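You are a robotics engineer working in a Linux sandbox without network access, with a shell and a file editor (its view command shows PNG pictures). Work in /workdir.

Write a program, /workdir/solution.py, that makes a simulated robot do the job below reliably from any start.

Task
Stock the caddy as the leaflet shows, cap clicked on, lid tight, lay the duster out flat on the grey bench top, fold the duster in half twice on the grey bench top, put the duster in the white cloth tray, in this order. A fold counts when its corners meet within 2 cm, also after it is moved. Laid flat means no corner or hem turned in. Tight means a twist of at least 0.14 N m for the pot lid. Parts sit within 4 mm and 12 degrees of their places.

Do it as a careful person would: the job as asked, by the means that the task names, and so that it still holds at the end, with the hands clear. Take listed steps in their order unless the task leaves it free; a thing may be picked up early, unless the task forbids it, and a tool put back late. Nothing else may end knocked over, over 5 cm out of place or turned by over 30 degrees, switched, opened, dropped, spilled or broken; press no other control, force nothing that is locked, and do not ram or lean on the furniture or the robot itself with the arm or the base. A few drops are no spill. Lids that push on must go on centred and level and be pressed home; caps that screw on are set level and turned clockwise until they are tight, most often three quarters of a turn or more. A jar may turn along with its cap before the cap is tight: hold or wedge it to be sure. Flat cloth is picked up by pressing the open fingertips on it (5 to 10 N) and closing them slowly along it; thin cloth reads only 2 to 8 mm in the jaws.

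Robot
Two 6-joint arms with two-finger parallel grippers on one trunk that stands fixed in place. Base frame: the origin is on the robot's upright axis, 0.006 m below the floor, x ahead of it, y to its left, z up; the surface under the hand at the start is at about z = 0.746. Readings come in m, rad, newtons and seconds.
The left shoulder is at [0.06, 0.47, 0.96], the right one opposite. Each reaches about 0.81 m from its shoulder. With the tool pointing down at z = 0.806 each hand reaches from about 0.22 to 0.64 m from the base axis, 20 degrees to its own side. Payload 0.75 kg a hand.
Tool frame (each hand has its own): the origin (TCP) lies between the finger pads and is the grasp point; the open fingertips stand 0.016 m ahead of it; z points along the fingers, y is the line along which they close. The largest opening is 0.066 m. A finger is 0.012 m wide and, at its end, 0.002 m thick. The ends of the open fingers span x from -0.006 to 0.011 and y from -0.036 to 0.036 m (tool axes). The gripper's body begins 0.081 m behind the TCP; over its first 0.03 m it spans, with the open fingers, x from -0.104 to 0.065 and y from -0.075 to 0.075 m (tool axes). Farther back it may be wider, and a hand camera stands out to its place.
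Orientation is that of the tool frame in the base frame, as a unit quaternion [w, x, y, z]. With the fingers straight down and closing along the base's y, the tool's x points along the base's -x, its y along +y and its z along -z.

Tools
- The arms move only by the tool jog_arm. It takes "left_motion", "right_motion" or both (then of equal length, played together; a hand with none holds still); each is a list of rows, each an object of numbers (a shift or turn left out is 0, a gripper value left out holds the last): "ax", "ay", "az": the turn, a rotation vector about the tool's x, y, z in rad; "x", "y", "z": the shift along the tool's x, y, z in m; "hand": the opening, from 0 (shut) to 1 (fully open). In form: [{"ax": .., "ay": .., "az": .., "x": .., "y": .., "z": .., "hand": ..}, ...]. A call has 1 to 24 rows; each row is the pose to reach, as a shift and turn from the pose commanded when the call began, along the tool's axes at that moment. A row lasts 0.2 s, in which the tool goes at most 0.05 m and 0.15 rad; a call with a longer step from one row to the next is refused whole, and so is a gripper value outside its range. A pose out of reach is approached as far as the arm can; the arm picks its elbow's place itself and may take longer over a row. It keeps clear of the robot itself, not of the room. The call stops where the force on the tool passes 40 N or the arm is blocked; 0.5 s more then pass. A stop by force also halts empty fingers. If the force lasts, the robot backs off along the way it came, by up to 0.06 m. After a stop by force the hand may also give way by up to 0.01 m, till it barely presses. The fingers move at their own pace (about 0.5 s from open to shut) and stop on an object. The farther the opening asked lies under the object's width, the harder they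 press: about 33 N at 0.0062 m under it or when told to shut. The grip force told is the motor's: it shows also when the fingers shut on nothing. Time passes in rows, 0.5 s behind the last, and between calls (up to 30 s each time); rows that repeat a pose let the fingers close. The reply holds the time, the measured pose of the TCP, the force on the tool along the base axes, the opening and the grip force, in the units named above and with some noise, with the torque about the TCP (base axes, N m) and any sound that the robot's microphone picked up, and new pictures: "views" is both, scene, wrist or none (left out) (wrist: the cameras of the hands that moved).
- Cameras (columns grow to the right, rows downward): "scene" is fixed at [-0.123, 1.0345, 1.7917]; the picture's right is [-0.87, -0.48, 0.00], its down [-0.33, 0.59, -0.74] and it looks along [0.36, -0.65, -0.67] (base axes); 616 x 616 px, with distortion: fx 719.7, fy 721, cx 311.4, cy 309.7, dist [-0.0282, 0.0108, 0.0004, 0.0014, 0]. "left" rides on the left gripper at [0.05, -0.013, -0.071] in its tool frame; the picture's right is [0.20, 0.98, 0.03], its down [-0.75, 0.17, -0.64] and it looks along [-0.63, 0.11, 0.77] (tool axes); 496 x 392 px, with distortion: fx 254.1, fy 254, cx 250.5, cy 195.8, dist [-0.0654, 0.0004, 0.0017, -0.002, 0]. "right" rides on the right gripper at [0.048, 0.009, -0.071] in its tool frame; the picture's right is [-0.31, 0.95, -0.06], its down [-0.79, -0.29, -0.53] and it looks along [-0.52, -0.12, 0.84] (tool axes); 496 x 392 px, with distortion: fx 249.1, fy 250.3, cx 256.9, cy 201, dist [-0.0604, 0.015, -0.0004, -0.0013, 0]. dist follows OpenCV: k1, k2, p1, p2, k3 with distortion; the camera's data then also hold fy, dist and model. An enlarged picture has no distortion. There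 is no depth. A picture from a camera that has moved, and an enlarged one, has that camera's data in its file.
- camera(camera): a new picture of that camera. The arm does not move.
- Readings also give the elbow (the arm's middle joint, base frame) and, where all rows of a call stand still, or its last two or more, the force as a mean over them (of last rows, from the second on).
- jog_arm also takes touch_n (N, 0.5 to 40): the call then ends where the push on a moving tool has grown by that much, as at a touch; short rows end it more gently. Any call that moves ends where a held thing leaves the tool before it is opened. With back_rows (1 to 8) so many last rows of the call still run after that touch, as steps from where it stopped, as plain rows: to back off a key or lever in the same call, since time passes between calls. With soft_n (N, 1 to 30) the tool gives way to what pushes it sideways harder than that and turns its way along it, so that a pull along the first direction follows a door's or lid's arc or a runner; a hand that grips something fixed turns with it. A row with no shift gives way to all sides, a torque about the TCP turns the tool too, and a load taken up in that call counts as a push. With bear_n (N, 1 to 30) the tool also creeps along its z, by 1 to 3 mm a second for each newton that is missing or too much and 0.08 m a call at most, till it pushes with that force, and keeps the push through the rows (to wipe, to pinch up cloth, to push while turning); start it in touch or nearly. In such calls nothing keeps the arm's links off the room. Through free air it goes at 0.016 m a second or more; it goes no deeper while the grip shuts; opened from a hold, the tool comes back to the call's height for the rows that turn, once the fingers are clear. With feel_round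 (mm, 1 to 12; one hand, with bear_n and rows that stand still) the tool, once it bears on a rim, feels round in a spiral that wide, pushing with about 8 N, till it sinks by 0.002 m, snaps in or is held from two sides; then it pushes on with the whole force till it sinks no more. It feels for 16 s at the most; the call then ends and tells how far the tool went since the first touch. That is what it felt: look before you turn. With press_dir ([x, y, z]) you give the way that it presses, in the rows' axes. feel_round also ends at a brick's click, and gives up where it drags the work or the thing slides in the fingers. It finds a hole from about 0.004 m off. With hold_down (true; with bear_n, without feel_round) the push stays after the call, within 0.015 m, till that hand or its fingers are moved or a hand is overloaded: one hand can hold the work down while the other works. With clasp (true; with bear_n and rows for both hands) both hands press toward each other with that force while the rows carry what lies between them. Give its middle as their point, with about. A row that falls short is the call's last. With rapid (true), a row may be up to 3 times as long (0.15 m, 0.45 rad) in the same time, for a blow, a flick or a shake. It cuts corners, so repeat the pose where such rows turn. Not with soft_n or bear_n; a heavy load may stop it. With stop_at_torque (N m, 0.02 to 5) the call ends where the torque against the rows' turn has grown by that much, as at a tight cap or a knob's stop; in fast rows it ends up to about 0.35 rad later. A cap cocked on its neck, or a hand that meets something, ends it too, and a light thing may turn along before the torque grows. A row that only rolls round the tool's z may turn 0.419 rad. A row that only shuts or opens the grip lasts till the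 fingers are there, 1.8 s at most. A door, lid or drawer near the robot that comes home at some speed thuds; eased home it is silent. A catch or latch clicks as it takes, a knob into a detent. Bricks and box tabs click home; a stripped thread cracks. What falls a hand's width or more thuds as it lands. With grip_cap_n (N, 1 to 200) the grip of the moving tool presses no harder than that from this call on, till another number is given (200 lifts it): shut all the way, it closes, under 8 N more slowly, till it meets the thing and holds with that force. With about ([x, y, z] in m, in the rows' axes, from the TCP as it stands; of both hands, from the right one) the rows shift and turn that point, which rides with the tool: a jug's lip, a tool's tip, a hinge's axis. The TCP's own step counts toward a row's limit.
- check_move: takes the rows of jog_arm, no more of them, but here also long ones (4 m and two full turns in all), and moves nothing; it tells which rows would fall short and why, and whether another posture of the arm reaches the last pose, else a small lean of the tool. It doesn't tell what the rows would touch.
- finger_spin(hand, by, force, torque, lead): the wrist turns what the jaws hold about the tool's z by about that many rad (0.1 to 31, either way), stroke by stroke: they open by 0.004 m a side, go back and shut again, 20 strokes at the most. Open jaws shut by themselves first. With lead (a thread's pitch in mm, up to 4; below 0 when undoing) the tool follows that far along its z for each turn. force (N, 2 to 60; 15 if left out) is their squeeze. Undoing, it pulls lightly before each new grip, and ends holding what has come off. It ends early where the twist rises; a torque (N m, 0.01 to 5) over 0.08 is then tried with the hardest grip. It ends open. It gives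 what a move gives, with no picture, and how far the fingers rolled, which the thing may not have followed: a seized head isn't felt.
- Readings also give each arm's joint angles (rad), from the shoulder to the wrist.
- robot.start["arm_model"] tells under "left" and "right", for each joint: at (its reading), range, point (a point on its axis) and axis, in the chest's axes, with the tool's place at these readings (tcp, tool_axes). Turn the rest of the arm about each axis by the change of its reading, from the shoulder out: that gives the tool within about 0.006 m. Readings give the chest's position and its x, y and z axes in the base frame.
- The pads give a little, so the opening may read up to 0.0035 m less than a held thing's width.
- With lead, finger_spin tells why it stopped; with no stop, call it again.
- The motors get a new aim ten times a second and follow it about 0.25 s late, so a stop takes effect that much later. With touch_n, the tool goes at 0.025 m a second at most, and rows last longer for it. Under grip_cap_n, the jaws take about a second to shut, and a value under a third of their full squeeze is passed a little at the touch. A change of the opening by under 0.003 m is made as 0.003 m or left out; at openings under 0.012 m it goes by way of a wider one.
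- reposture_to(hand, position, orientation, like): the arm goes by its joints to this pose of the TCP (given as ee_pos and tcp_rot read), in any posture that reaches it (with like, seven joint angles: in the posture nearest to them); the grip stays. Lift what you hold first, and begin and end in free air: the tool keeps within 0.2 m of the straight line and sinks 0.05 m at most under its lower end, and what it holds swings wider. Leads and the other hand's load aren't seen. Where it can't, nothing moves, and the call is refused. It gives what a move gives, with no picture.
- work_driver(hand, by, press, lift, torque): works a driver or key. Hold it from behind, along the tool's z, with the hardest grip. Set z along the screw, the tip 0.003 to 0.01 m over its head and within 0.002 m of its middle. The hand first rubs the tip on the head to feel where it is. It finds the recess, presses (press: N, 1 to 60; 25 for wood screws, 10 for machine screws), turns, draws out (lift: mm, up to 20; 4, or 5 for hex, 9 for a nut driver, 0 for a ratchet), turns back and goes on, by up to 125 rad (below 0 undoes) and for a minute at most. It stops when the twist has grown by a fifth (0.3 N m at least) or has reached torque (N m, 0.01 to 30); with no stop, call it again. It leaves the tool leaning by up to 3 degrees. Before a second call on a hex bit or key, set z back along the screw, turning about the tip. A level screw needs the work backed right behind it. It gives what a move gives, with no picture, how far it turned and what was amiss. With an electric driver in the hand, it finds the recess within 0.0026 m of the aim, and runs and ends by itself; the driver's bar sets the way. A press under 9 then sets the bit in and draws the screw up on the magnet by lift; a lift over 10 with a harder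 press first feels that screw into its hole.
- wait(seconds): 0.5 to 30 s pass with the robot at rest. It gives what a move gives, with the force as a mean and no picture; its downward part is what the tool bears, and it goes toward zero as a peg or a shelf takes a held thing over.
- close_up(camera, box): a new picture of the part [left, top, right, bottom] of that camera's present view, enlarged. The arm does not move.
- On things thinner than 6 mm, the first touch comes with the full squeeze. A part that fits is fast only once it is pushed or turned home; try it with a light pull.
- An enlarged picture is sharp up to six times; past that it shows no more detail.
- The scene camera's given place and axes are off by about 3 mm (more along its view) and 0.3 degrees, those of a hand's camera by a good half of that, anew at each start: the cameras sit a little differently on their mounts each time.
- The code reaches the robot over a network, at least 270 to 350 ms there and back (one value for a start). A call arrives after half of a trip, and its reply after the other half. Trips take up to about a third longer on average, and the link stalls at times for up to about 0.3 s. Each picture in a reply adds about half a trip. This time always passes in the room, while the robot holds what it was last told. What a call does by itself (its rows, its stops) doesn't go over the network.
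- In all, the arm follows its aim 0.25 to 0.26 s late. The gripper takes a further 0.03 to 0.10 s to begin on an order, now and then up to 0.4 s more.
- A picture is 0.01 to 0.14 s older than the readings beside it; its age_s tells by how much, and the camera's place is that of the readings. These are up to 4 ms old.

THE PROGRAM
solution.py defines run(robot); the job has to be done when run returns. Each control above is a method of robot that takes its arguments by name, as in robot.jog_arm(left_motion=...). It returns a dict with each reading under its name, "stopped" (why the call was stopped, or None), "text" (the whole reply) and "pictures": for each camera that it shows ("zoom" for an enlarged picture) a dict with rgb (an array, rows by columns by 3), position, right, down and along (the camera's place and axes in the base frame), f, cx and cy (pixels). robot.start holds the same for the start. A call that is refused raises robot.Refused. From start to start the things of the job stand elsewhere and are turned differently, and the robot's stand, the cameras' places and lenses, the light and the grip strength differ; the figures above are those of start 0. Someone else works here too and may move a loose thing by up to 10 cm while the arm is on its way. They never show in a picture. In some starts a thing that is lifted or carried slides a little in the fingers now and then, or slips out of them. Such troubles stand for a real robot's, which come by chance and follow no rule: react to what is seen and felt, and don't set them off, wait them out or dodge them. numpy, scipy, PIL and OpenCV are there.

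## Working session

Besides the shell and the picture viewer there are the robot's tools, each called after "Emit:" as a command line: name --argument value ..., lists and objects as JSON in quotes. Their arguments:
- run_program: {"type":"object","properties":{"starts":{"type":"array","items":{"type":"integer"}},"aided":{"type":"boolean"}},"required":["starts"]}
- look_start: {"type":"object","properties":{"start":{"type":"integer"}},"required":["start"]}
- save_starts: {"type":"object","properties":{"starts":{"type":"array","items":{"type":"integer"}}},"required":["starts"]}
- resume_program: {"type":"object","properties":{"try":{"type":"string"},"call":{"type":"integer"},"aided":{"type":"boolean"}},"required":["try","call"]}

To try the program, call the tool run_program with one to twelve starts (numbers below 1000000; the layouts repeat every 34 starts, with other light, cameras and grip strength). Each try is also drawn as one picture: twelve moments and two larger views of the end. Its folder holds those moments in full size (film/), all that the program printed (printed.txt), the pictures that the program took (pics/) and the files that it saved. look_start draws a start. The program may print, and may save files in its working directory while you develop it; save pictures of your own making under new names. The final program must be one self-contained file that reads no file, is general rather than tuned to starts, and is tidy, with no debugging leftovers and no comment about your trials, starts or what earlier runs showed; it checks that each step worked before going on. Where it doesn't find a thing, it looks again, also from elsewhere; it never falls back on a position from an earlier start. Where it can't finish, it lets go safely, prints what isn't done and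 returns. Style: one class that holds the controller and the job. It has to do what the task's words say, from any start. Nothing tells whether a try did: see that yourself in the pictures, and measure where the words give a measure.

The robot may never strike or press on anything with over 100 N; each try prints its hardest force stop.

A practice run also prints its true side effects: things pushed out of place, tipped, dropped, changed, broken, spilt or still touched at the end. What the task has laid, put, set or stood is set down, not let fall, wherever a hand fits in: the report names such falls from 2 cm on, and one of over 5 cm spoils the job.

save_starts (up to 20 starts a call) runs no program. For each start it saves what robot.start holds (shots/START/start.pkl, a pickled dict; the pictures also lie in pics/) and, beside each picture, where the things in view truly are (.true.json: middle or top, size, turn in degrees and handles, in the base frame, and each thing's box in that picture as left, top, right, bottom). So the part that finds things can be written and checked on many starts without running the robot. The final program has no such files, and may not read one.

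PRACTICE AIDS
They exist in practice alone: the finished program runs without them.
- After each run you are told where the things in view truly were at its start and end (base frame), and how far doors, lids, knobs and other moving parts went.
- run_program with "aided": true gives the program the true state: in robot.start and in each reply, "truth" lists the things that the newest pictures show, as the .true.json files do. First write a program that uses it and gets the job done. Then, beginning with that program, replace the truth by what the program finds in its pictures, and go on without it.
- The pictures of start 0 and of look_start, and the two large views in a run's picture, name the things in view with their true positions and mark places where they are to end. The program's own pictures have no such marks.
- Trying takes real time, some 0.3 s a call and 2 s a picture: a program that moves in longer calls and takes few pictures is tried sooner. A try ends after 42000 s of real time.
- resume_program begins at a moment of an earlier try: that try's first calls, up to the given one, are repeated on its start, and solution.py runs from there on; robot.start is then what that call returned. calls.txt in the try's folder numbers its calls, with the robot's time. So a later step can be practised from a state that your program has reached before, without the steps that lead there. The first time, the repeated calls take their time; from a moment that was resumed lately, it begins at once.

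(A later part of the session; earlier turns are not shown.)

```bash
cd /workdir && python3 - <<'EOF'
import re
def sub(f,a,b,n=1):
    s=open(f).read();assert a in s,(f,a);open(f,'w').write(s.replace(a,b,n))
sub('src/10_head.py','"lid": ("pot", 0.051, 0.059, 0.059)','"lid": ("pot", 0.0535, 0.059, 0.059)')
sub('src/10_head.py','BOXES = {"caddy": CADDY_SIZE, "tray": TRAY_SIZE, "rest": REST_SIZE}','BOXES = {"caddy": CADDY_SIZE, "tray": TRAY_SIZE, "rest": REST_SIZE, "duster": (0.19, 0.19, 0.055)}')
sub('src/10_head.py','"brass": (42, 21, 0.56)}','"brass": (42, 21, 0.56),\n        "cloth": (38, 30, 0.3)}')
sub('src/20_vision.py','''def line_outline(''','''def bench_pattern(x, y):
    out = outside_box(x, y, BENCH_SIZE)
    return np.where(out < 0, 1.0 * (out > -0.06), -1.0 * (out < 0.04) * (y < 0.2))


def line_outline(''')
sub('src/30_control.py','''        self.place = {}
''','''        self.bench = None
        self.place = {}
        self.seated = []
''')
# caddy finding
s=open('src/40_look.py').read()
a=s.index('    def search_caddy(');b=s.index('    def find_caddy(')
s=s[:a]+'''    @staticmethod
    def caddy_fits(view, frame, share):
        """Whether the share of the caddy's outline that was found is most of what shows of it."""
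        points = carry(frame, np.vstack([edge[0] for edge in caddy_outline(None)]))
        blue = cv2.dilate(tint(view, "blue"), np.ones((5, 5)))
        return share > max(0.1, 0.6 * (sample(blue, project(view, points)) > 0.4).mean())

    def search_caddy(self):
        """The caddy's pose as the scene camera sees it, with the fit's information, or None."""
        view = self.look("scene")
        grid = level_grid(np.array([0.45, 0.0, self.level + CADDY_SIZE[2]]), 0.9, 0.004)[:, 90:-90]
        chart = sample(np.minimum(tint(view, "blue"), 1), project(view, grid))
        tried, found = [], []
        for _, top in match_pattern(chart, grid, caddy_pattern, 0.125, np.arange(72) * np.pi / 36):
            guess = shifted(top, -CADDY_SIZE[2] * UP)
            if any(np.abs(self.caddy_corners(guess) - corners).max() < 0.05 for corners in tried):
                continue
            tried.append(self.caddy_corners(guess))
            view = self.look("scene", self.caddy_corners(guess, 0.015))
            frame, shares, information = align_caddy(view, guess)
            self.note('search_caddy', shares, self.caddy_fits(view, frame, shares[0]), frame[:3, 3])  #D
            if shares[0] > 0.55 - 0.04 * len(self.seated) and self.caddy_fits(view, frame, shares[0]) and frame[2, 2] > 0.98:
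                found.append((shares[0], frame, information))
            if len(tried) == 4 or shares[0] > 0.8:
                break
        return max(found, key=lambda entry: entry[0])[1:] if found else None

    def move_caddy(self, frame):
        self.place["caddy"] = pose(about_z(bearing(frame[:, 0])), flat(frame[:3, 3]) + self.level * UP)
        for name in self.seated:
            self.place[name] = self.seat(name)

    def refind_caddy(self):
        """Look for the caddy again; gives how far it has moved."""
        before = self.caddy_corners()
        for margin in (0.08, 0.02, 0.16):
            self.park(np.vstack([before, self.caddy_corners(margin=margin)]))
            found = self.search_caddy()
            if found:
                self.move_caddy(found[0])
                view = self.look("scene", self.caddy_corners(margin=0.015))
                self.move_caddy(fit_pose([view], caddy_outline, self.place["caddy"], [0, 0, 0.05, 0.01, 0.01, 0],
                                         (0.008, 0.004, 0.002, 0.001))[0])
                return length(self.caddy_corners() - before).max()
        raise RuntimeError("the caddy was not found")

'''+s[b:]
s=s.replace('found = self.search_caddy("scene")','found = self.search_caddy()')
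s=s.replace('''        self.level = self.place["caddy"][2, 3]
''','''        self.level = self.place["caddy"][2, 3]
        self.stocker = self.nearer_hand(self.place["caddy"][:3, 3])

    def find_bench(self):
        view = self.look("scene")
        grid = level_grid(np.array([0.55, 0.0, self.level]), 1.1, 0.01)
        pixels = project(view, grid)
        pale = np.maximum(tint(view, "grey"), ramp(view["hsv"][..., 2], 0.7, 0.9)).astype(np.float32)
        chart = (sample(pale, pixels) - 0.5) * in_picture(view, pixels, 6)
        allowed = (np.abs(grid[..., 0] - 0.55) < 0.25) & (np.abs(grid[..., 1]) < 0.6)
        self.bench = match_pattern(chart, grid, bench_pattern, 0.75, np.arange(-2.5, -0.6, 0.025), allowed)[0][1]

    def bench_margin(self, spots):
        """How far places lie inside the bench's edges."""
        x, y, _ = np.moveaxis(carry(inverse(self.bench), spots), -1, 0)
        return np.minimum(-outside_box(x, y, BENCH_SIZE) - 0.01, spots[..., 0] - PLATFORM_EDGE)
''')
s=s.replace('''        mount, sightings = self.mount[hand], []''','''        mount, sightings = self.told_mount[hand], []''')
s=s.replace('''        x = np.zeros(len(spread))
        for q in''','''        x = np.zeros(len(spread))
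        adopt(x)
        for q in''')
open('src/40_look.py','w').write(s)
sub('src/10_head.py','OPENING = 0.066','PLATFORM_EDGE = 0.21\nOPENING = 0.066')
s=open('src/60_stock.py').read()
s=s.replace('''    def bench_margin(self, spots):
        return spots[:, 0] - 0.28

''','')
s=s.replace('(reach > 0.3) & (reach < 0.56)','(reach > 0.42) & (reach < 0.57)')
s=s.replace('''                return self.pick(hand, name, *plan)
        raise RuntimeError(f"the {name} is out of reach")
''','''                return self.pick(hand, name, *plan)
            for spot, mover in itertools.product(self.free_spots(name, self.place[name][:3, 3])[:60:6], HANDS):
                plan = self.best_carry(mover, name, pose(np.eye(3), spot), (), grips)
                if plan:
                    self.pick(mover, name, *plan)
                    return self.set_down(mover, pose(np.eye(3), spot))
        raise RuntimeError(f"the {name} is out of reach")
''')
s=s.replace('''    def set_down(self, hand, tool):
        """Set the load down at a tool pose and draw the hand back."""
        name = self.held[hand][0]
''','''    def set_down(self, hand, goal):
        """Set the load down on the bench and draw the hand back."""
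        name = self.held[hand][0]
        placing = self.best_placing(hand, self.held[hand], goal)
        if not placing:
            raise RuntimeError(f"the {name} can't be set down there")
        tool = placing[1]
''')
s=s.replace('''        caddy, shares, _ = fit_pose(views[:1], caddy_outline, self.place["caddy"], [0, 0, 0.02, 0.004, 0.004, 0],
                                    (0.005, 0.003, 0.002, 0.001))
''','''        self.track_caddy(views[0])
''')
s=s.replace(''''caddy', shares, (caddy - self.place["caddy"])[:3, 3] * 1000, 'polish\'''',"'polish'")
s=s.replace('''[frame, caddy], 'held_' + name)  #D
        self.place["caddy"] = caddy
''','''[frame, self.place["caddy"]], 'held_' + name)  #D
''')
s=s.replace('''    def check_load(self, hand):''','''    def track_caddy(self, view):
        """Correct the caddy's place by a hand's close view."""
        for reaches in ((0.005, 0.003, 0.002, 0.001), (0.014, 0.01, 0.007, 0.004, 0.002, 0.001)):
            frame, shares, _ = fit_pose([view], caddy_outline, self.place["caddy"],
                                        np.array([0, 0, 5, 1, 1, 0]) * reaches[0], reaches)
            self.note('track', shares, self.caddy_fits(view, frame, shares[0]), (frame - self.place["caddy"])[:3, 3] * 1000, self.miss("caddy", frame))  #D
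            if self.caddy_fits(view, frame, shares[0]):
                return self.move_caddy(frame)
        self.draw(view, caddy_outline, frame, 'track')  #D
        self.lost["caddy"] = self.place["caddy"][:3, 3]
        raise RuntimeError("the caddy is not where it was")

    def check_load(self, hand):''')
s=s.replace('''                    break
        self.place[name] = self.seat(name)
        self.let_go(hand)
''','''                    break
            else:
                self.note('NO SNAP', (self.load_pose(hand) - self.seat(name))[:3, 3] * 1000)  #D
                raise RuntimeError("the cap doesn't click on")
        elif self.foot_height(hand) > home + 0.004:
            raise RuntimeError(f"the {name} is stuck")
        self.place[name] = self.load_pose(hand)
        self.seated.append(name)
        self.let_go(hand)

    def check_seat(self, hand, name):
        """Look whether a part that the hand has let go of sits in its place."""
        view = self.look(hand, self.extent(name, margin=0.02))
        guess = self.seat(name) @ pose(about_z(bearing((inverse(self.seat(name)) @ self.place[name])[:, 0])), 0)
        score, frame = polish([view], outline_of(name), guess, [0.03, 0.03, 0.2 * (name in BARS), 0.001, 0.001, 0.002], 0 * UP)
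        self.note('seat', name, score, (frame - guess)[:3, 3] * 1000, np.degrees(np.arccos(frame[2, 2])), self.miss(name, guess))  #D
        self.draw(view, outline_of(name), frame, 'seat_' + name)  #D
        self.place[name] = self.seat(name)
''')
a=s.index('    def tighten_lid(')
s=s[:a]+'''    def twist(self, hand, stroke, force, tilt=0.0):
        """Turn the lid by one stroke; gives the twist that is felt at its end.

        The pot is kept from turning along by pressing it down, or more firmly by
        tilting it so that it wedges in its hole.
        """
        pivot = self.seat("pot", 0.018)[:3, 3]

        def aims(tools, parts):
            path = [self.posture(hand, shifted(hinge(turn(unit(flat(tool[:3, 0])) * tilt * part), pivot) @ tool,
                                               0.0176 * abs(tilt * part) * UP)) for tool, part in zip(tools, parts)]
            return {hand: self.lead(hand, path) + [self.strain(hand, q, force * part) for q, part in zip(path, parts)]}

        self.approach(hand, stroke[0], (0.005, 0.0))
        self.set_jaws(hand, 0.0)
        if not self.holds(hand, "lid"):
            raise RuntimeError("the jaws missed the lid")
        self.play(aims(stroke[:1] * 4, (0.25, 0.5, 0.75, 1.0)))
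        stopped = self.play(aims(stroke, [1.0] * len(stroke)), stop_at_torque=0.32)["stopped"] or ""
        felt = 0.32 if "torque" in stopped else self.now[hand + "_moment"][2]
        self.note('twist', force, tilt, felt, self.force(hand), self.now[hand + '_moment'], self.width(hand), self.now[hand + '_grasp_force'])  #D
        end = np.argmax([tool[:3, 1] @ self.tool(hand)[:3, 1] for tool in stroke])
        self.play(aims([stroke[end]] * 3, (0.6, 0.2, 0.0)))
        self.set_jaws(hand, 0.058)
        self.follow({hand: [self.posture(hand, shifted(tool, 0.012 * UP)) for tool in stroke[end::-1]]})
        view = self.look(hand, self.extent("pot", margin=0.035))
        self.note('REL', [(self.true(n)['yaw'], self.true(n)['tilt'], self.true(n)['centre'][2]) for n in ('lid', 'pot', 'caddy') if self.true(n)])  #D
        self.track_caddy(view)
        return felt

    def tighten_lid(self):
        hand, turned, tilt, firm = self.stocker, 0.0, 0.2, 0
        stroke = inverse(pose(np.eye(3), self.seat("lid")[:3, 3])) @ self.lid_stroke(hand)
        self.note('stroke', len(stroke), np.arccos(-stroke[0][2, 2]))  #D

        def here(tools):
            return [shifted(tool, self.seat("lid")[:3, 3]) for tool in tools]

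        self.travel(hand, self.posture(hand, shifted(here(stroke)[0], 0.035 * UP)), 0.058)
        self.track_caddy(self.look(hand, self.extent("pot", margin=0.035)))
        while turned < 9.0:
            self.twist(hand, here(stroke), 12.0 if turned else 7.0)
            turned += 0.1 * (len(stroke) - 1)
        stroke = stroke[max(0, len(stroke) // 2 - 5):][:10]
        stroke = [between(a, b, part) for a, b in zip(stroke, stroke[1:]) for part in (0.0, 0.5)]
        for _ in range(14):
            if self.twist(hand, here(stroke), 2.0, tilt) > 0.22:
                firm += 1
            else:
                tilt = -np.sign(tilt) * min(abs(tilt) + 0.025, 0.32)
            if firm == 2:
                return self.slide(hand, shifted(here(stroke)[0], 0.06 * UP))
        raise RuntimeError("the lid doesn't get tight")
'''
s=s.replace('inverse(grip_of(0.008, lean))','inverse(grip_of(0.006, lean))')
open('src/60_stock.py','w').write(s)
# duster in the survey
sub('src/50_find.py','''        best = (0.0, None)
        for score, guess''','''        if name == "duster":
            return self.search_duster(view)
        best = (0.0, None)
        for score, guess''')
sub('src/50_find.py','''    def search(self, name, camera, view):''','''    def search_duster(self, view):
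        grid = level_grid(np.array([0.48, 0.0, self.level + 0.015]), 0.85, 0.005)
        chart = sample(tint(view, "cloth"), project(view, grid)) * (self.bench_margin(grid) > -0.02)
        chart = cv2.GaussianBlur(chart * ~self.on_leaflet(view, grid.reshape(-1, 3)).reshape(chart.shape), (0, 0), 11)
        self.note('duster', chart.max(), self.miss('duster', pose(np.eye(3), grid.reshape(-1, 3)[chart.argmax()])))  #D
        if chart.max() > 0.55:
            self.place["duster"] = pose(self.bench[:3, :3], grid.reshape(-1, 3)[chart.argmax()] - 0.015 * UP)

    def search(self, name, camera, view):''')
sub('src/50_find.py','''            centres = centres[~self.on_leaflet(view, centres + probe)]
''','''            centres = centres[~self.on_leaflet(view, centres + probe) & (self.bench_margin(centres) > -0.02)]
            if name in BOXES and "duster" in self.place:
                centres = centres[length(centres - self.place["duster"][:3, 3]) > 0.13]
''')
open('src/90_job.py','w').write('''
    # ------------------------------------------------------------ the job

    def recover(self):
        """After a mishap: note what the hands have lost, and raise them."""
        self.call("wait", seconds=1.0)
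        for hand in HANDS:
            if self.held[hand] and not self.holds(hand, self.held[hand][0]):
                self.lost[self.held[hand][0]] = flat(self.load_pose(hand)[:3, 3]) + self.level * UP
                self.held[hand] = None
            if not self.held[hand]:
                self.set_jaws(hand, self.width(hand) + 0.012)
            tool = self.tool(hand)
            tips = carry(tool, TIPS)
            if tips[2] < self.level + 0.15:
                self.slide(hand, self.within_reach(hand, tool[:3, :3], flat(tips) + (self.level + 0.17) * UP))

    def achieve(self, step, *arguments, tries=6):
        """Do a step, again if something goes wrong."""
        for attempt in range(tries):
            try:
                if attempt:
                    self.recover()
                return step(*arguments)
            except (RuntimeError, self.robot.Refused) as error:
                self.note('FAILED', step.__name__, arguments, error)  #D
                trouble = error
        raise RuntimeError(trouble)

    def prepare(self):
        """Find the things and calibrate the arms."""
        self.find_caddy()
        self.find_bench()
        self.survey(("leaflet", "duster", "tray", "rest", *BANDS), self.bench[:3, 3], 3)
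        for hand in (OTHER[self.stocker], self.stocker):
            self.travel(OTHER[hand], self.resting_posture(OTHER[hand], away_from=self.caddy_corners() + 0.2 * UP))
            if not self.calibrate(hand):
                raise RuntimeError(f"the {hand} hand's camera doesn't see the caddy")
        if self.refind_caddy() > 0.004:
            raise RuntimeError("the caddy was moved")
        missing = [name for name in ("leaflet", "duster", "tray", "rest", *BANDS) if name not in self.place]
        if missing:
            self.survey(missing, self.place["caddy"][:3, 3] / 2 + self.bench[:3, 3] / 2 - 0.1 * EX, 8)

    def locate(self, name):
        """Find a thing whose place is not known."""
        near = self.lost.get(name, self.bench[:3, 3])
        if name in BARS:
            if name not in self.lost and "rest" not in self.place:
                self.locate("rest")
            near = self.lost.pop(name, None)
            self.find_bars([bar for bar in BARS if bar not in self.place],
                           self.place["rest"][:3, 3] if near is None else near)
        else:
            self.survey([name], near)
        if name not in self.place:
            raise RuntimeError(f"the {name} was not found")

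    def stock(self, name):
        hand = self.stocker
        if "caddy" in self.lost:
            self.refind_caddy()
            del self.lost["caddy"]
        for _ in range(4):
            if name in self.seated:
                return self.check_seat(hand, name)
            if self.held[hand]:
                self.fit_in(hand)
            elif self.held[OTHER[hand]]:
                self.hand_over(OTHER[hand])
            else:
                if name not in self.place:
                    self.locate(name)
                self.fetch(name)
        raise RuntimeError(f"the {name} is not in its place")
''')
EOF
cat > tmp/y1.py <<'EOF'
def experiment(j):
    j.achieve(j.prepare,tries=3);j.mark('cal')
    for n in SEATS:
        j.achieve(j.stock,n,tries=4);j.mark(n)
        if n=='lid': j.achieve(j.tighten_lid,tries=2);j.mark('tight')
    j.park(j.caddy_corners());j.look('scene',j.caddy_corners(margin=.05)+.04*UP);j.mark('stocked')
EOF
python3 build.py tmp/y1.py && python3 -c "import solution"
```

```text
(no output)
```

Emit:
run_program --starts '[2,9,18]' --aided true

```text
start 2: the program ran to its end; ended at 478 s after 259 calls; force stops 0; side effects: none; picture: runs/023_start2/film.png
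truly, at the start (base frame, m): care caddy middle [0.539, 0.125, 0.749], turned 73.0 degrees; spray can middle [0.279, 0.244, 0.785], turned -31.0 degrees; grease pot middle [0.565, 0.261, 0.76], turned -95.0 degrees; oil bottle middle [0.491, 0.307, 0.785], turned -130.0 degrees; wire brush middle [0.338, -0.409, 0.748], turned -113.0 degrees; brass rod middle [0.312, -0.421, 0.752], turned -119.0 degrees; polishing stone middle [0.272, -0.429, 0.748], turned 64.0 degrees; can cap middle [0.334, 0.07, 0.748], turned -27.0 degrees; pot lid middle [0.303, -0.064, 0.741], turned -66.0 degrees; duster middle [0.46, -0.123, 0.753], its own corners [[0.376, -0.062, 0.735], [0.371, -0.173, 0.737], [0.54, -0.132, 0.735], [0.522, -0.009, 0.741]], 27% lying open; grey bench top top [0.556, -0.123, 0.734], turned -91.0 degrees; white cloth tray top [0.553, -0.367, 0.738], turned -108.0 degrees; cloth tray middle [0.553, -0.367, 0.747], turned -108.0 degrees; tool rest middle [0.3, -0.386, 0.74], turned -116.0 degrees
truly, at the end (base frame, m): care caddy middle [0.535, 0.127, 0.749], turned 73.0 degrees; spray can middle [0.499, 0.072, 0.792], turned -27.0 degrees; grease pot middle [0.536, 0.189, 0.767], turned 23.0 degrees; oil bottle middle [0.516, 0.128, 0.792], turned 149.0 degrees; wire brush middle [0.338, -0.409, 0.748], turned -113.0 degrees; brass rod middle [0.312, -0.421, 0.752], turned -119.0 degrees; polishing stone middle [0.272, -0.429, 0.748], turned 64.0 degrees; can cap middle [0.499, 0.072, 0.835], turned -12.0 degrees; pot lid middle [0.536, 0.189, 0.791], turned -13.0 degrees; duster middle [0.46, -0.123, 0.753], its own corners [[0.376, -0.062, 0.735], [0.371, -0.173, 0.737], [0.54, -0.132, 0.735], [0.522, -0.009, 0.741]], 27% lying open; grey bench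 top top [0.556, -0.123, 0.734], turned -91.0 degrees; white cloth tray top [0.553, -0.367, 0.738], turned -108.0 degrees; tool rest middle [0.3, -0.386, 0.74], turned -116.0 degrees; leaflet middle [0.77, 0.189, 0.867], turned -95.0 degrees; cloth tray middle [0.553, -0.367, 0.747], turned -108.0 degrees
Traceback (most recent call last):
  File "solution.py", line 1800, in run
    try: experiment(job)
         ~~~~~~~~~~^^^^^
  File "solution.py", line 1807, in experiment
    j.achieve(j.stock,n,tries=4);j.mark(n)
    ~~~~~~~~~^^^^^^^^^^^^^^^^^^^
  File "solution.py", line 1699, in achieve
    raise RuntimeError(trouble)
RuntimeError: the brush is out of reach

start 9: the program ran to its end; ended at 281 s after 201 calls; force stops 0; side effects: none; picture: runs/023_start9/film.png
truly, at the start (base frame, m): care caddy middle [0.521, 0.258, 0.761], turned -4.0 degrees; spray can middle [0.484, 0.066, 0.797], turned -88.0 degrees; grease pot middle [0.336, 0.164, 0.772], turned 148.0 degrees; oil bottle middle [0.539, 0.04, 0.796], turned -92.0 degrees; wire brush middle [0.405, -0.427, 0.761], turned 24.0 degrees; brass rod middle [0.363, -0.414, 0.764], turned 25.0 degrees; polishing stone middle [0.322, -0.398, 0.759], turned 24.0 degrees; can cap middle [0.669, -0.025, 0.76], turned -101.0 degrees; pot lid middle [0.436, -0.032, 0.753], turned -84.0 degrees; duster middle [0.523, -0.225, 0.764], its own corners [[0.453, -0.154, 0.747], [0.449, -0.283, 0.748], [0.601, -0.238, 0.747], [0.62, -0.137, 0.761]], 28% lying open; grey bench top top [0.616, -0.187, 0.746], turned -89.0 degrees; white cloth tray top [0.609, -0.498, 0.75], turned -108.0 degrees; tool rest middle [0.382, -0.383, 0.752], turned -156.0 degrees; cloth tray middle [0.609, -0.498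, 0.759], turned -108.0 degrees
truly, at the end (base frame, m): care caddy middle [0.521, 0.258, 0.761], turned -4.0 degrees; spray can middle [0.458, 0.281, 0.804], turned -69.0 degrees; grease pot middle [0.579, 0.274, 0.779], turned 178.0 degrees; oil bottle middle [0.518, 0.277, 0.803], turned 163.0 degrees; wire brush middle [0.405, -0.427, 0.761], turned 24.0 degrees; brass rod middle [0.363, -0.414, 0.764], turned 25.0 degrees; polishing stone middle [0.322, -0.398, 0.759], turned 24.0 degrees; can cap middle [0.669, -0.025, 0.76], turned -101.0 degrees; pot lid middle [0.436, -0.032, 0.753], turned -84.0 degrees; duster middle [0.523, -0.225, 0.764], its own corners [[0.453, -0.154, 0.747], [0.449, -0.283, 0.748], [0.601, -0.238, 0.747], [0.62, -0.137, 0.761]], 28% lying open; grey bench top top [0.616, -0.187, 0.746], turned -89.0 degrees; white cloth tray top [0.609, -0.498, 0.75], turned -108.0 degrees; leaflet middle [0.842, 0.12, 0.879], turned -90.0 degrees; tool rest middle [0.382, -0.383, 0.752], turned -156.0 degrees; cloth tray middle [0.609, -0.498, 0.759], turned -108.0 degrees
Traceback (most recent call last):
  File "solution.py", line 1800, in run
    try: experiment(job)
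         ~~~~~~~~~~^^^^^
  File "solution.py", line 1807, in experiment
    j.achieve(j.stock,n,tries=4);j.mark(n)
    ~~~~~~~~~^^^^^^^^^^^^^^^^^^^
  File "solution.py", line 1699, in achieve
    raise RuntimeError(trouble)
RuntimeError: the cap is out of reach

start 18: the program ran to its end; ended at 752 s after 409 calls; force stops 0; side effects: none; picture: runs/023_start18/film.png
truly, at the start (base frame, m): care caddy middle [0.677, 0.264, 0.746], turned -112.0 degrees; spray can middle [0.394, 0.281, 0.781], turned -112.0 degrees; grease pot middle [0.512, 0.337, 0.757], turned -109.0 degrees; oil bottle middle [0.427, 0.118, 0.781], turned -106.0 degrees; wire brush middle [0.401, -0.224, 0.75], turned -82.0 degrees; brass rod middle [0.358, -0.212, 0.746], turned -82.0 degrees; polishing stone middle [0.315, -0.198, 0.737], turned -170.0 degrees; can cap middle [0.623, 0.112, 0.744], turned -90.0 degrees; pot lid middle [0.408, 0.374, 0.737], turned -120.0 degrees; duster middle [0.557, -0.104, 0.748], its own corners [[0.514, -0.011, 0.734], [0.455, -0.128, 0.732], [0.632, -0.146, 0.732], [0.649, -0.021, 0.741]], 29% lying open; grey bench top top [0.625, -0.054, 0.731], turned -97.0 degrees; white cloth tray top [0.636, -0.376, 0.735], turned -92.0 degrees; tool rest middle [0.399, -0.255, 0.737], turned -82.0 degrees
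truly, at the end (base frame, m): care caddy middle [0.682, 0.263, 0.746], turned -126.0 degrees; spray can middle [0.735, 0.304, 0.788], turned -148.0 degrees; grease pot middle [0.661, 0.206, 0.764], turned -56.0 degrees; oil bottle middle [0.698, 0.257, 0.788], turned -92.0 degrees; wire brush middle [0.694, 0.332, 0.794], turned 124.0 degrees; brass rod middle [0.659, 0.286, 0.793], turned 80.0 degrees; polishing stone middle [0.62, 0.235, 0.788], turned 58.0 degrees; can cap middle [0.735, 0.304, 0.832], turned -80.0 degrees; pot lid middle [0.661, 0.206, 0.788], turned 103.0 degrees; duster middle [0.557, -0.104, 0.748], its own corners [[0.514, -0.011, 0.734], [0.455, -0.128, 0.732], [0.632, -0.146, 0.732], [0.649, -0.021, 0.741]], 29% lying open; white cloth tray top [0.636, -0.376, 0.735], turned -92.0 degrees; tool rest middle [0.393, -0.253, 0.737], turned -82.0 degrees; cloth tray middle [0.636, -0.376, 0.743], turned -92.0 degrees
```

```bash
cd /workdir; cat > tmp/n.sh <<'EOF'
#!/bin/bash
# usage: n.sh RUNGLOB 'regex' [width]
for d in /workdir/runs/$1; do echo "== $(basename $d)"; grep -E "$2" $d/notes.txt | sed -e "s/('vs truth', /(/" -e 's/  */ /g' | cut -c1-${3:-170}; done
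EOF
chmod +x tmp/n.sh; tmp/n.sh '023*' 'FAILED|MARK|>>|twist|REL|seat|stroke|duster|calibrated|search_c' 150
```

```text
== 023_start18
[5 7.3] search_caddy [1.] True [0.68 0.26 0.73]
[9 12.4] duster 0.7487 ([6.6, -2.4, 25.5], None, None)
[34 49.6] calibrated right 7 [ 0. -0.19 -0.4 0.63 1.44 -0.23] [ 0.08 1.05 -0.21 0.27 -0.36 -0.11 -0.42 -0.87 0.22 0.63 -0.08 -0.36 0.21 0.06 1.29 0.66
[51 83.8] calibrated left 7 [ 0. -0.33 -0.03 1.67 -0.19 3.1 ] [-0.35 1.13 0.42 -0.11 -0.13 0.01 -0.73 -0.06 0.58 -0.08 1.08 -0.37 0.81 0.52 -0.35 -1.0
[54 88.3] search_caddy [1.] True [0.68 0.26 0.73]
[55 88.3] MARK cal real 72 cpu 9
[75 120.9] seat can 0.5612 [ 0.42 0.68 -0.04] 0.9611 ([-0.2, -1.8, 0.5], -134.0, 0)
[75 120.9] MARK can real 95 cpu 10
[95 153.1] seat oil 0.4171 [ 3.17 1.43 -0.46] 2.3323 ([-0.3, -0.5, -0.0], -82.0, 0)
[95 153.1] MARK oil real 122 cpu 11
[116 189.2] seat pot 0.8289 [ 0.07 -0.45 0.51] 0.1357 ([-0.8, 0.2, -0.0], -131.0, 0)
[116 189.2] MARK pot real 154 cpu 11
[134 223.2] >> jog_arm None | heard: snap
[137 226.4] seat cap 0.535 [ 0.94 -0.05 1.74] 1.7404 ([-0.6, -0.7, -0.5], -65.0, 0)
[137 226.4] MARK cap real 186 cpu 12
[158 264.1] seat lid 0.7006 [ 1.23 -1.95 -0.36] 0.5555 ([-0.1, 1.2, -0.3], 117.0, 0)
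[158 264.1] MARK lid real 217 cpu 13
[158 264.1] stroke 11 0.6
[165 278.1] twist 7.0 0.0 0.11 [-7.8 3. 10.4] [0.15, -0.16, 0.11] 0.0458 21.0
[169 284.1] REL [(60.0, 0, 0.791), (-137.0, 0, 0.764), (-112.0, 0, 0.746)]
[174 294.2] twist 12.0 0.0 0.05 [-4.9 2.1 14.2] [0.17, -0.25, 0.05] 0.0448 20.5
[178 300.1] REL [(3.0, 0, 0.79), (-137.0, 0, 0.764), (-112.0, 0, 0.746)]
[183 310.2] twist 12.0 0.0 0.07 [-6.4 2.8 14.9] [0.03, -0.28, 0.07] 0.0458 20.9
[187 316.1] REL [(-54.0, 0, 0.79), (-141.0, 0, 0.764), (-113.0, 0, 0.746)]
[192 326.2] twist 12.0 0.0 0.05 [-5. 1.4 14.6] [0.0, -0.27, 0.05] 0.045 19.5
[196 332.0] REL [(-115.0, 0, 0.789), (-145.0, 0, 0.764), (-113.0, 0, 0.746)]
[201 342.2] twist 12.0 0.0 0.08 [-1.5 0.9 12.8] [-0.02, -0.24, 0.08] 0.0456 20.6
[205 348.0] REL [(-174.0, 0, 0.789), (-147.0, 0, 0.764), (-113.0, 0, 0.746)]
[210 358.3] twist 12.0 0.0 0.08 [-3.4 1.8 14.2] [0.08, -0.26, 0.08] 0.0456 20.6
[214 364.0] REL [(128.0, 0, 0.789), (-151.0, 0, 0.764), (-113.0, 0, 0.746)]
[219 374.1] twist 12.0 0.0 0.07 [-1. 0.4 12.7] [0.04, -0.24, 0.07] 0.0459 21.2
[223 379.9] REL [(68.0, 0, 0.788), (-155.0, 0, 0.764), (-114.0, 0, 0.746)]
[228 390.1] twist 12.0 0.0 0.08 [-4.6 1.3 13.2] [0.07, -0.26, 0.08] 0.0448 19.6
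[232 395.7] REL [(7.0, 0, 0.788), (-172.0, 0, 0.764), (-113.0, 0, 0.746)]
[237 406.0] twist 12.0 0.0 0.15 [-4.8 1.4 15.1] [0.16, -0.21, 0.15] 0.0458 20.6
[241 412.0] REL [(-52.0, 0, 0.788), (136.0, 0, 0.764), (-113.0, 0, 0.746)]
[246 423.6] twist 2.0 0.2 0.03 [-6.8 0.8 1.9] [0.06, -0.11, 0.03] 0.0462 20.9
[250 430.9] REL [(-98.0, 0, 0.788), (104.0, 0, 0.764), (-113.0, 0, 0.746)]
[255 443.9] twist 2.0 -0.225 0.17 [ 8.5 -4.4 -1. ] [-0.1, 0.15, 0.17] 0.0461 21.0
[259 451.2] REL [(-138.0, 0, 0.788), (63.0, 0, 0.764), (-115.0, 0, 0.746)]
[264 462.9] twist 2.0 0.25 0.44 [-8.1 2.7 3.5] [0.43, -0.27, 0.44] 0.0458 20.2
[268 470.2] REL [(-174.0, 0, 0.788), (28.0, 0, 0.764), (-115.0, 0, 0.746)]
[273 481.1] twist 2.0 0.25 0.21 [-7.9 2.6 4.3] [0.21, -0.28, 0.21] 0.0466 21.5
[277 488.2] REL [(137.0, 0, 0.788), (-21.0, 0, 0.764), (-115.0, 0, 0.746)]
[282 500.0] twist 2.0 -0.275 0.24 [ 2.9 -1.5 1.3] [0.12, 0.12, 0.24] 0.045 18.5
[286 507.3] REL [(103.0, 0, 0.788), (-56.0, 0, 0.764), (-126.0, 0, 0.746)]
[287 509.6] MARK tight real 489 cpu 14
[336 617.1] seat brush 0.3218 [ 0.63 -0.05 -2.74] 0.7899 ([0.5, 0.4, -0.0], 124.0, 0)
[336 617.1] MARK brush real 583 cpu 24
[349 643.0] FAILED stock ('rod',) something is in the hand's way
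[376 692.9] seat rod 0.3433 [ 0.05 -0.1 -2.87] 1.1051 ([0.5, -0.6, -0.0], 80.0, 180)
[376 692.9] MARK rod real 645 cpu 26
[407 748.7] seat stone 0.617 [ 1.16 -0.79 1.54] 3.2339 ([1.7, -0.3, -0.0], 58.0, 180)
[407 748.7] MARK stone real 687 cpu 28
[409 751.8] MARK stocked real 689 cpu 28
== 023_start2
[4 5.4] search_caddy [1.] True [0.54 0.13 0.73]
[7 5.4] duster 0.7442 ([1.6, 2.0, 23.5], None, None)
[37 54.8] calibrated right 7 [ 0. -0.14 0.33 -0.82 -0.39 3.21] [-0.16 0.11 0.46 0.28 0.51 -0.76 -0.32 0.72 -0.29 -0.17 1.12 -0.6 -0.45 -0.3 0.42 0.47 
[54 86.7] calibrated left 7 [ 0. -0.48 -0.17 0.18 -1.18 -0.76] [ 0.5 2.09 0.28 -0.91 0.52 -0.93 -1.06 -0.38 0.06 -0.51 -0.27 0.11 -0.02 0.03 -0.2 0.84
[57 91.7] search_caddy [1.] True [0.54 0.13 0.73]
[58 91.7] MARK cal real 77 cpu 10
[62 99.3] FAILED stock ('can',) the can has moved
[91 145.6] seat can 0.4902 [ 0.8 -0.04 -2.23] 1.173 ([-1.1, -0.6, -0.5], -25.0, 0)
[91 145.6] MARK can real 118 cpu 11
[111 179.7] seat oil 0.6063 [ 1.12 -1.82 0.39] 2.45 ([0.5, -1.2, -1.0], 157.0, 0)
[111 179.7] MARK oil real 148 cpu 12
[131 211.1] seat pot 0.8491 [ 0.46 -0.1 -0.42] 0.569 ([-1.3, 0.2, 0.0], -101.0, 0)
[131 211.1] MARK pot real 174 cpu 13
[148 241.8] >> jog_arm None | heard: snap
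[151 245.3] seat cap 0.7597 [ 1.85 0.02 -1.1 ] 0.8807 ([-0.8, -1.1, -0.5], -10.0, 0)
[151 245.3] MARK cap real 203 cpu 13
[170 277.6] seat lid 0.8464 [ 1.08 0.3 -0.7 ] 1.4046 ([-1.5, -0.9, -1.3], -48.0, 0)
[170 277.6] MARK lid real 229 cpu 14
[170 277.6] stroke 20 0.0
[177 296.4] twist 7.0 0.0 0.05 [ 5.3 -1.4 3.1] [-0.03, -0.03, 0.05] 0.0445 32.4
[181 304.0] REL [(-159.0, 0, 0.794), (-136.0, 0, 0.767), (73.0, 0, 0.749)]
[186 316.2] twist 12.0 0.0 0.08 [ 5.5 -3.2 11.2] [-0.11, 0.1, 0.08] 0.0454 32.3
[190 324.2] REL [(89.0, 0, 0.793), (-140.0, 0, 0.767), (73.0, 0, 0.749)]
[195 338.4] twist 12.0 0.0 0.06 [ 3.7 -2.8 11.1] [-0.11, 0.06, 0.06] 0.0458 33.1
[199 346.1] REL [(-20.0, 0, 0.793), (-142.0, 0, 0.767), (73.0, 0, 0.749)]
[204 357.9] twist 12.0 0.0 0.02 [ 4.7 -3.5 9.6] [-0.03, 0.16, 0.02] 0.0454 33.3
[208 365.6] REL [(-129.0, 0, 0.792), (-145.0, 0, 0.767), (73.0, 0, 0.749)]
[213 377.4] twist 12.0 0.0 0.09 [ 7.5 -4.6 11.4] [-0.01, 0.2, 0.09] 0.0454 32.5
[217 385.6] REL [(121.0, 0, 0.791), (148.0, 0, 0.767), (73.0, 0, 0.749)]
[222 399.8] twist 2.0 0.2 0.07 [-10.2 4.4 4.5] [0.05, -0.07, 0.07] 0.0458 32.4
[226 407.8] REL [(75.0, 0, 0.791), (111.0, 0, 0.767), (72.0, 0, 0.749)]
[231 419.4] twist 2.0 -0.225 0.57 [ 6.9 -5.1 4.1] [-0.16, 0.38, 0.57] 0.0454 33.2
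[235 427.2] REL [(30.0, 0, 0.791), (67.0, 0, 0.767), (72.0, 0, 0.749)]
[240 438.8] twist 2.0 -0.225 0.65 [ 7.3 -6. 4.1] [-0.21, 0.41, 0.65] 0.0461 33.1
[244 446.6] REL [(-13.0, 0, 0.791), (23.0, 0, 0.767), (73.0, 0, 0.749)]
[245 449.0] MARK tight real 407 cpu 15
[249 455.9] FAILED stock ('brush',) the brush is out of reach
[253 469.9] FAILED stock ('brush',) the brush is out of reach
[256 473.8] FAILED stock ('brush',) the brush is out of reach
[259 477.8] FAILED stock ('brush',) the brush is out of reach
== 023_start9
[4 5.4] search_caddy [1.] True [0.52 0.26 0.74]
[8 11.1] duster 0.7315 ([11.0, 0.5, 24.5], None, None)
[51 63.5] calibrated right 7 [ 0. -0.38 0.08 1.15 -1.6 4.91] [ 0.32 1.32 -0.05 -0.77 0.07 -0.6 -0.83 0.17 0.4 -0.7 1.72 1.49 0.81 0.6 0.95 0.52 -0.15]
[68 102.6] calibrated left 7 [ 0. -0.2 0.3 0.51 0.19 1.27] [ 0. 0.19 0.37 -0.36 0.31 -0.63 -0.43 0.65 0.18 0.08 0.44 0.63 0.62 0.35 2.12 -0.69 -0.02] 
[71 107.1] search_caddy [1.] True [0.52 0.26 0.74]
[127 155.1] MARK cal real 137 cpu 12
[147 187.8] seat can 0.5357 [ 0.37 0.77 -3.64] 0.549 ([0.3, -0.3, -0.5], -69.0, 0)
[147 187.8] MARK can real 163 cpu 13
[169 225.8] seat oil 0.4549 [-2.26 -1.5 -1.19] 2.3036 ([-0.4, -0.3, -0.0], 163.0, 0)
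[169 225.8] MARK oil real 192 cpu 14
[191 264.6] seat pot 0.7208 [ 0.59 0.35 -0.78] 1.0848 ([1.2, -2.0, 0.0], 178.0, 0)
[191 264.6] MARK pot real 223 cpu 14
[191 264.6] FAILED stock ('cap',) the cap is out of reach
[195 271.8] FAILED stock ('cap',) the cap is out of reach
[198 276.1] FAILED stock ('cap',) the cap is out of reach
[201 280.5] FAILED stock ('cap',) the cap is out of reach
```

```bash
cd /workdir && tmp/n.sh '023_start9' 'confirm' 130 | head -50; tmp/n.sh 023_start2 '^\[(6[0-9]|7[0-6]) ' 150; tmp/n.sh 023_start18 '^\[(33[7-9]|34[0-9]|35[0-9]) ' 150
```

```text
== 023_start9
[8 11.1] confirm leaflet scene 0.9564 0.7438 [745.12 126.06 743.29] -90.2503 
[9 11.1] confirm tray scene 0.759 0.9907 [ 607.77 -493.04 743.29] 72.1442 ([-5.0, -0.3, -0.5], -108.0, 0)
[10 11.1] confirm rest scene 0.7848 0.6442 [ 377.15 -371.88 743.29] 24.1012 ([-7.4, 8.2, -0.0], -156.0, 0)
[11 11.1] confirm can scene 0.6187 0.4706 [655.44 -10.46 743.29] -0.0 ([172.6, -82.3, -0.5], -88.0, 0)
[12 11.1] confirm can scene 0.383 0.4608 [475.69 74.89 743.29] 0.0 ([-6.2, 4.9, -0.5], -88.0, 0)
[13 11.1] confirm oil scene 0.8731 0.8182 [535.22 44.52 743.29] -0.0 ([-2.0, -0.0, -0.0], -92.0, 0)
[14 11.1] confirm pot scene 0.5569 0.2453 [534.58 45.38 743.29] 0.0 ([200.4, -123.2, -0.0], 148.0, 0)
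[15 11.1] confirm pot scene 0.6832 0.4717 [ 435.21 -232.43 743.29] -0.0 ([98.1, -399.9, -0.0], 148.0, 0)
[16 11.1] confirm pot scene 0.4616 0.283 [ 327.46 -309.83 743.29] -0.0 ([-10.4, -476.2, 0.0], 148.0, 0)
[17 11.1] confirm pot scene 0.5514 0.283 [ 574.93 -126.25 743.29] 0.0 ([238.9, -295.2, 0.0], 148.0, 0)
[18 11.1] confirm cap scene 1.0 0.9125 [665.91 -20.21 743.29] 0.0 ([-2.0, -1.1, -0.5], -101.0, 0)
[19 11.1] confirm lid scene 1.0 1.0 [432.46 -27.62 743.29] -0.0 ([-2.5, 0.9, -0.8], -84.0, 0)
[22 22.9] confirm can scene 0.618 0.4608 [655.41 -10.5 743.29] -0.0 ([172.6, -82.3, -0.5], -88.0, 0)
[23 22.9] confirm can scene 0.3824 0.451 [475.68 74.95 743.29] -0.0 ([-6.2, 5.0, -0.5], -88.0, 0)
[24 22.9] confirm pot scene 0.5566 0.2264 [534.55 45.34 743.29] 0.0 ([200.3, -123.2, -0.0], 148.0, 0)
[25 22.9] confirm pot scene 0.6845 0.566 [ 435.33 -232.46 743.29] -0.0 ([98.2, -400.0, -0.0], 148.0, 0)
[26 22.9] confirm pot scene 0.4605 0.2453 [ 327.09 -309.52 743.29] -0.0 ([-10.8, -475.9, -0.0], 148.0, 0)
[27 22.9] confirm pot scene 0.5515 0.1509 [ 574.95 -126.03 743.29] 0.0 ([238.9, -295.0, 0.0], 148.0, 0)
[29 22.9] confirm can scene 0.6196 0.4412 [655.42 -10.5 743.29] -0.0 ([172.6, -82.3, -0.5], -88.0, 0)
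[30 22.9] confirm can scene 0.3811 0.4314 [475.71 74.83 743.29] 0.0 ([-6.2, 4.9, -0.5], -88.0, 0)
[31 22.9] confirm pot scene 0.5579 0.2264 [534.57 45.3 743.29] 0.0 ([200.3, -123.3, -0.0], 148.0, 0)
[32 22.9] confirm pot scene 0.679 0.5094 [ 435.2 -232.34 743.29] -0.0 ([98.1, -399.9, -0.0], 148.0, 0)
[33 22.9] confirm pot scene 0.4605 0.3019 [ 327.54 -310.01 743.29] -0.0 ([-10.4, -476.4, 0.0], 148.0, 0)
[34 22.9] confirm pot scene 0.5519 0.2642 [ 574.96 -126.17 743.29] 0.0 ([239.0, -295.1, 0.0], 148.0, 0)
[75 112.8] confirm can scene 0.6176 0.4608 [655.43 -10.47 743.29] -0.0 ([172.6, -82.3, -0.5], -88.0, 0)
[76 112.8] confirm can scene 0.3831 0.451 [475.64 74.96 743.29] 0.0 ([-6.3, 5.0, -0.5], -88.0, 0)
[77 112.8] confirm can scene 0.3757 0.2549 [ 466.54 -777.04 743.29] 0.0 ([-24.2, -846.9, -0.5], -88.0, 0)
[78 112.8] confirm pot scene 0.5567 0.2075 [534.56 45.35 743.29] 0.0 ([200.3, -123.2, -0.0], 148.0, 0)
[79 112.8] confirm pot scene 0.6864 0.434 [ 435.13 -232.55 743.29] -0.0 ([98.0, -400.1, -0.0], 148.0, 0)
[80 112.8] confirm pot scene 0.5503 0.283 [ 574.94 -126.22 743.29] 0.0 ([238.9, -295.2, 0.0], 148.0, 0)
[81 112.8] confirm pot scene 0.4622 0.3019 [ 327.98 -310.75 743.29] -0.0 ([-9.9, -477.2, 0.0], 148.0, 0)
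[84 119.7] confirm can scene 0.6176 0.4412 [655.43 -10.48 743.29] -0.0 ([172.6, -82.3, -0.5], -88.0, 0)
[85 119.7] confirm can scene 0.3827 0.4412 [475.72 74.81 743.29] 0.0 ([-6.2, 4.9, -0.5], -88.0, 0)
[86 119.7] confirm can scene 0.3532 0.2059 [ 453.63 -777.13 743.29] 0.0 ([-37.1, -846.8, -0.5], -88.0, 0)
[87 119.7] confirm pot scene 0.5543 0.283 [523.74 60.98 743.29] -0.0 ([189.7, -107.5, 0.0], 148.0, 0)
[88 119.7] confirm pot scene 0.6806 0.4528 [ 435.17 -232.64 743.29] -0.0 ([98.1, -400.2, -0.0], 148.0, 0)
[89 119.7] confirm pot scene 0.4601 0.3396 [ 327.92 -310.59 743.29] -0.0 ([-10.0, -477.0, 0.0], 148.0, 0)
[90 119.7] confirm pot scene 0.5506 0.2453 [ 574.93 -126.19 743.29] 0.0 ([238.9, -295.2, 0.0], 148.0, 0)
[92 119.7] confirm can scene 0.6223 0.4706 [655.44 -10.46 743.29] -0.0 ([172.6, -82.3, -0.5], -88.0, 0)
[93 119.7] confirm can scene 0.383 0.4412 [475.68 74.86 743.29] 0.0 ([-6.2, 4.9, -0.5], -88.0, 0)
[94 119.7] confirm can scene 0.3531 0.2059 [ 453.63 -777.16 743.29] 0.0 ([-37.1, -846.8, -0.5], -88.0, 0)
[95 119.7] confirm pot scene 0.5548 0.2075 [534.61 45.27 743.29] 0.0 ([200.4, -123.3, -0.0], 148.0, 0)
[96 119.7] confirm pot scene 0.6838 0.4528 [ 435.11 -232.61 743.29] -0.0 ([98.0, -400.1, -0.0], 148.0, 0)
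[97 119.7] confirm pot scene 0.4607 0.3396 [ 327.69 -310.46 743.29] -0.0 ([-10.2, -476.9, 0.0], 148.0, 0)
[98 119.7] confirm pot scene 0.5503 0.1698 [ 574.93 -126.08 743.29] 0.0 ([238.9, -295.0, 0.0], 148.0, 0)
[102 137.1] confirm can left 0.6299 0.26 [646.89 -9.95 743.29] -0.0 ([164.1, -81.7, -0.5], -88.0, 0)
[103 137.1] confirm pot left 0.597 0.283 [524.67 53.25 743.29] -0.0 ([190.5, -115.2, -0.0], 148.0, 0)
[104 137.1] confirm pot left 0.5707 0.3396 [ 567.03 -111.48 743.29] 0.0 ([231.2, -280.4, -0.0], 148.0, 0)
[105 137.1] confirm pot left 0.4648 0.3396 [ 547.32 -262. 743.29] -0.0 ([209.9, -430.7, -0.0], 148.0, 0)
== 023_start2
[60 97.3] confirm can left 0.1821 0.337 [272.47 253.95 730.45] -0.0 ([-6.4, 3.2, -0.5], -31.0, 0)
[62 99.3] confirm can left 0.2283 0.3261 [268.66 251.48 730.45] 0.0 ([-10.2, 0.7, -0.5], -31.0, 0)
[62 99.3] FAILED stock ('can',) the can has moved
[68 107.4] confirm can left 0.2356 0.3478 [272.16 253.73 730.45] -0.0 ([-6.7, 3.0, -0.5], -31.0, 0)
[70 109.5] confirm can left 0.2245 0.3587 [272.04 254.38 730.45] -0.0 ([-6.9, 3.6, -0.5], -31.0, 0)
[72 113.7] pick can [-1.18 0.07 -0.3 ] lean 0.2
[73 115.4] closed left can 0.0333
== 023_start18
[338 620.5] sight rod 0.7643 ([-1.8, 2.1, -2.5], -82.0, 80)
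[341 625.8] pick rod [0.7 0.02 2.52] lean 0.1617
[342 627.0] closed right rod 0.013
[348 639.4] meet 0.4276 [-5.49 0.22 0.03] [ 0.55 1.66 25.58] ([-1.6, 1.6, 0.8], 37.0, 121)
[349 643.0] FAILED stock ('rod',) something is in the hand's way
[357 658.6] meet 0.5058 [-4.16 -0.29 -1.11] [ 0.58 1.72 27.96] ([-0.4, 1.6, 0.0], 38.0, 121)
```

```bash
cd /workdir && python3 tmp/mont.py tmp/a.png 4 400 runs/023_start2/fit_060* runs/023_start2/fit_062* runs/023_start9/fit_012* runs/023_start9/fit_102* $(ls runs/023_start9/fit_1[0-2]*can* | tail -3) runs/023_start18/fit_348*; tmp/n.sh '023_start9' 'confirm' 130 | tail -n +51 | head -30
```

```text
[106 137.1] confirm pot left 0.4045 0.3019 [ 535.9 -106.75 743.29] 0.0 ([200.1, -275.3, 0.0], 148.0, 0)
[109 142.5] confirm can left 0.6757 0.65 [481.24 70.32 743.29] -0.0 ([-0.7, 0.3, -0.5], -88.0, 0)
[110 142.5] confirm can left 0.3517 0.3137 [ 394.39 -730.66 743.29] -0.0 ([-95.9, -799.7, -0.5], -88.0, 0)
[111 142.5] confirm can left 0.3938 0.3333 [247.06 0.72 743.29] 0.0 ([-235.6, -66.9, -0.5], -88.0, 0)
[112 142.5] confirm pot left 0.593 0.4151 [ 333.03 -272.78 743.29] -0.0 ([-4.5, -439.2, 0.0], 148.0, 0)
[113 142.5] confirm pot left 0.5443 0.4151 [ 426.78 -205.95 743.29] -0.0 ([90.0, -373.4, -0.0], 148.0, 0)
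[114 142.5] confirm pot left 0.5157 0.2642 [ 555.75 -113.58 743.29] -0.0 ([219.9, -282.3, -0.0], 148.0, 0)
[115 142.5] confirm pot left 0.5137 0.1887 [ 426.05 -137.49 743.29] -0.0 ([89.9, -304.9, 0.0], 148.0, 0)
[118 149.2] confirm pot left 0.725 0.4151 [ 575.68 -109.75 743.29] 0.0 ([239.8, -278.7, -0.0], 148.0, 0)
[119 149.2] confirm pot left 0.6191 0.3019 [534.57 42.66 743.29] 0.0 ([200.3, -125.9, -0.0], 148.0, 0)
[120 149.2] confirm pot left 0.5238 0.434 [ 461.81 -211.13 743.29] -0.0 ([124.9, -378.9, -0.0], 148.0, 0)
[121 149.2] confirm pot left 0.4616 0.1887 [ 494.33 -134.86 743.29] 0.0 ([158.2, -303.0, 0.0], 148.0, 0)
[124 155.1] confirm pot left 0.7133 0.3208 [538.2 39.46 743.29] 0.0 ([203.9, -129.1, -0.0], 148.0, 0)
[125 155.1] confirm pot left 0.6071 0.5094 [559.22 -90.2 743.29] 0.0 ([223.6, -259.0, -0.0], 148.0, 0)
[126 155.1] confirm pot left 0.6029 0.3585 [ 551.03 -244.77 743.29] -0.0 ([213.8, -413.5, -0.0], 148.0, 0)
[127 155.1] confirm pot left 1.0 1.0 [332.5 167.21 743.29] 0.0 ([-0.5, 0.7, 0.0], 148.0, 0)
[129 161.0] confirm can left 0.2095 0.3 [475.82 77.36 743.29] -0.0 ([-6.1, 7.4, -0.5], -88.0, 0)
[131 163.1] confirm can left 0.2458 0.25 [475.06 78.17 743.29] -0.0 ([-6.8, 8.2, -0.5], -88.0, 0)
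[149 191.3] confirm oil left 0.7073 0.7475 [535.24 44.65 743.29] -0.0 ([-2.0, 0.1, -0.0], -92.0, 0)
[151 193.4] confirm oil left 0.8 0.8081 [535.27 44.87 743.29] 0.0 ([-2.0, 0.3, -0.0], -92.0, 0)
[172 233.5] confirm pot left 1.0 1.0 [332.54 167.48 743.29] -0.0 ([-0.4, 1.0, -0.0], 148.0, 0)
[174 235.6] confirm pot left 1.0 1.0 [332.53 167.49 743.29] -0.0 ([-0.4, 1.0, 0.0], 148.0, 0)
```

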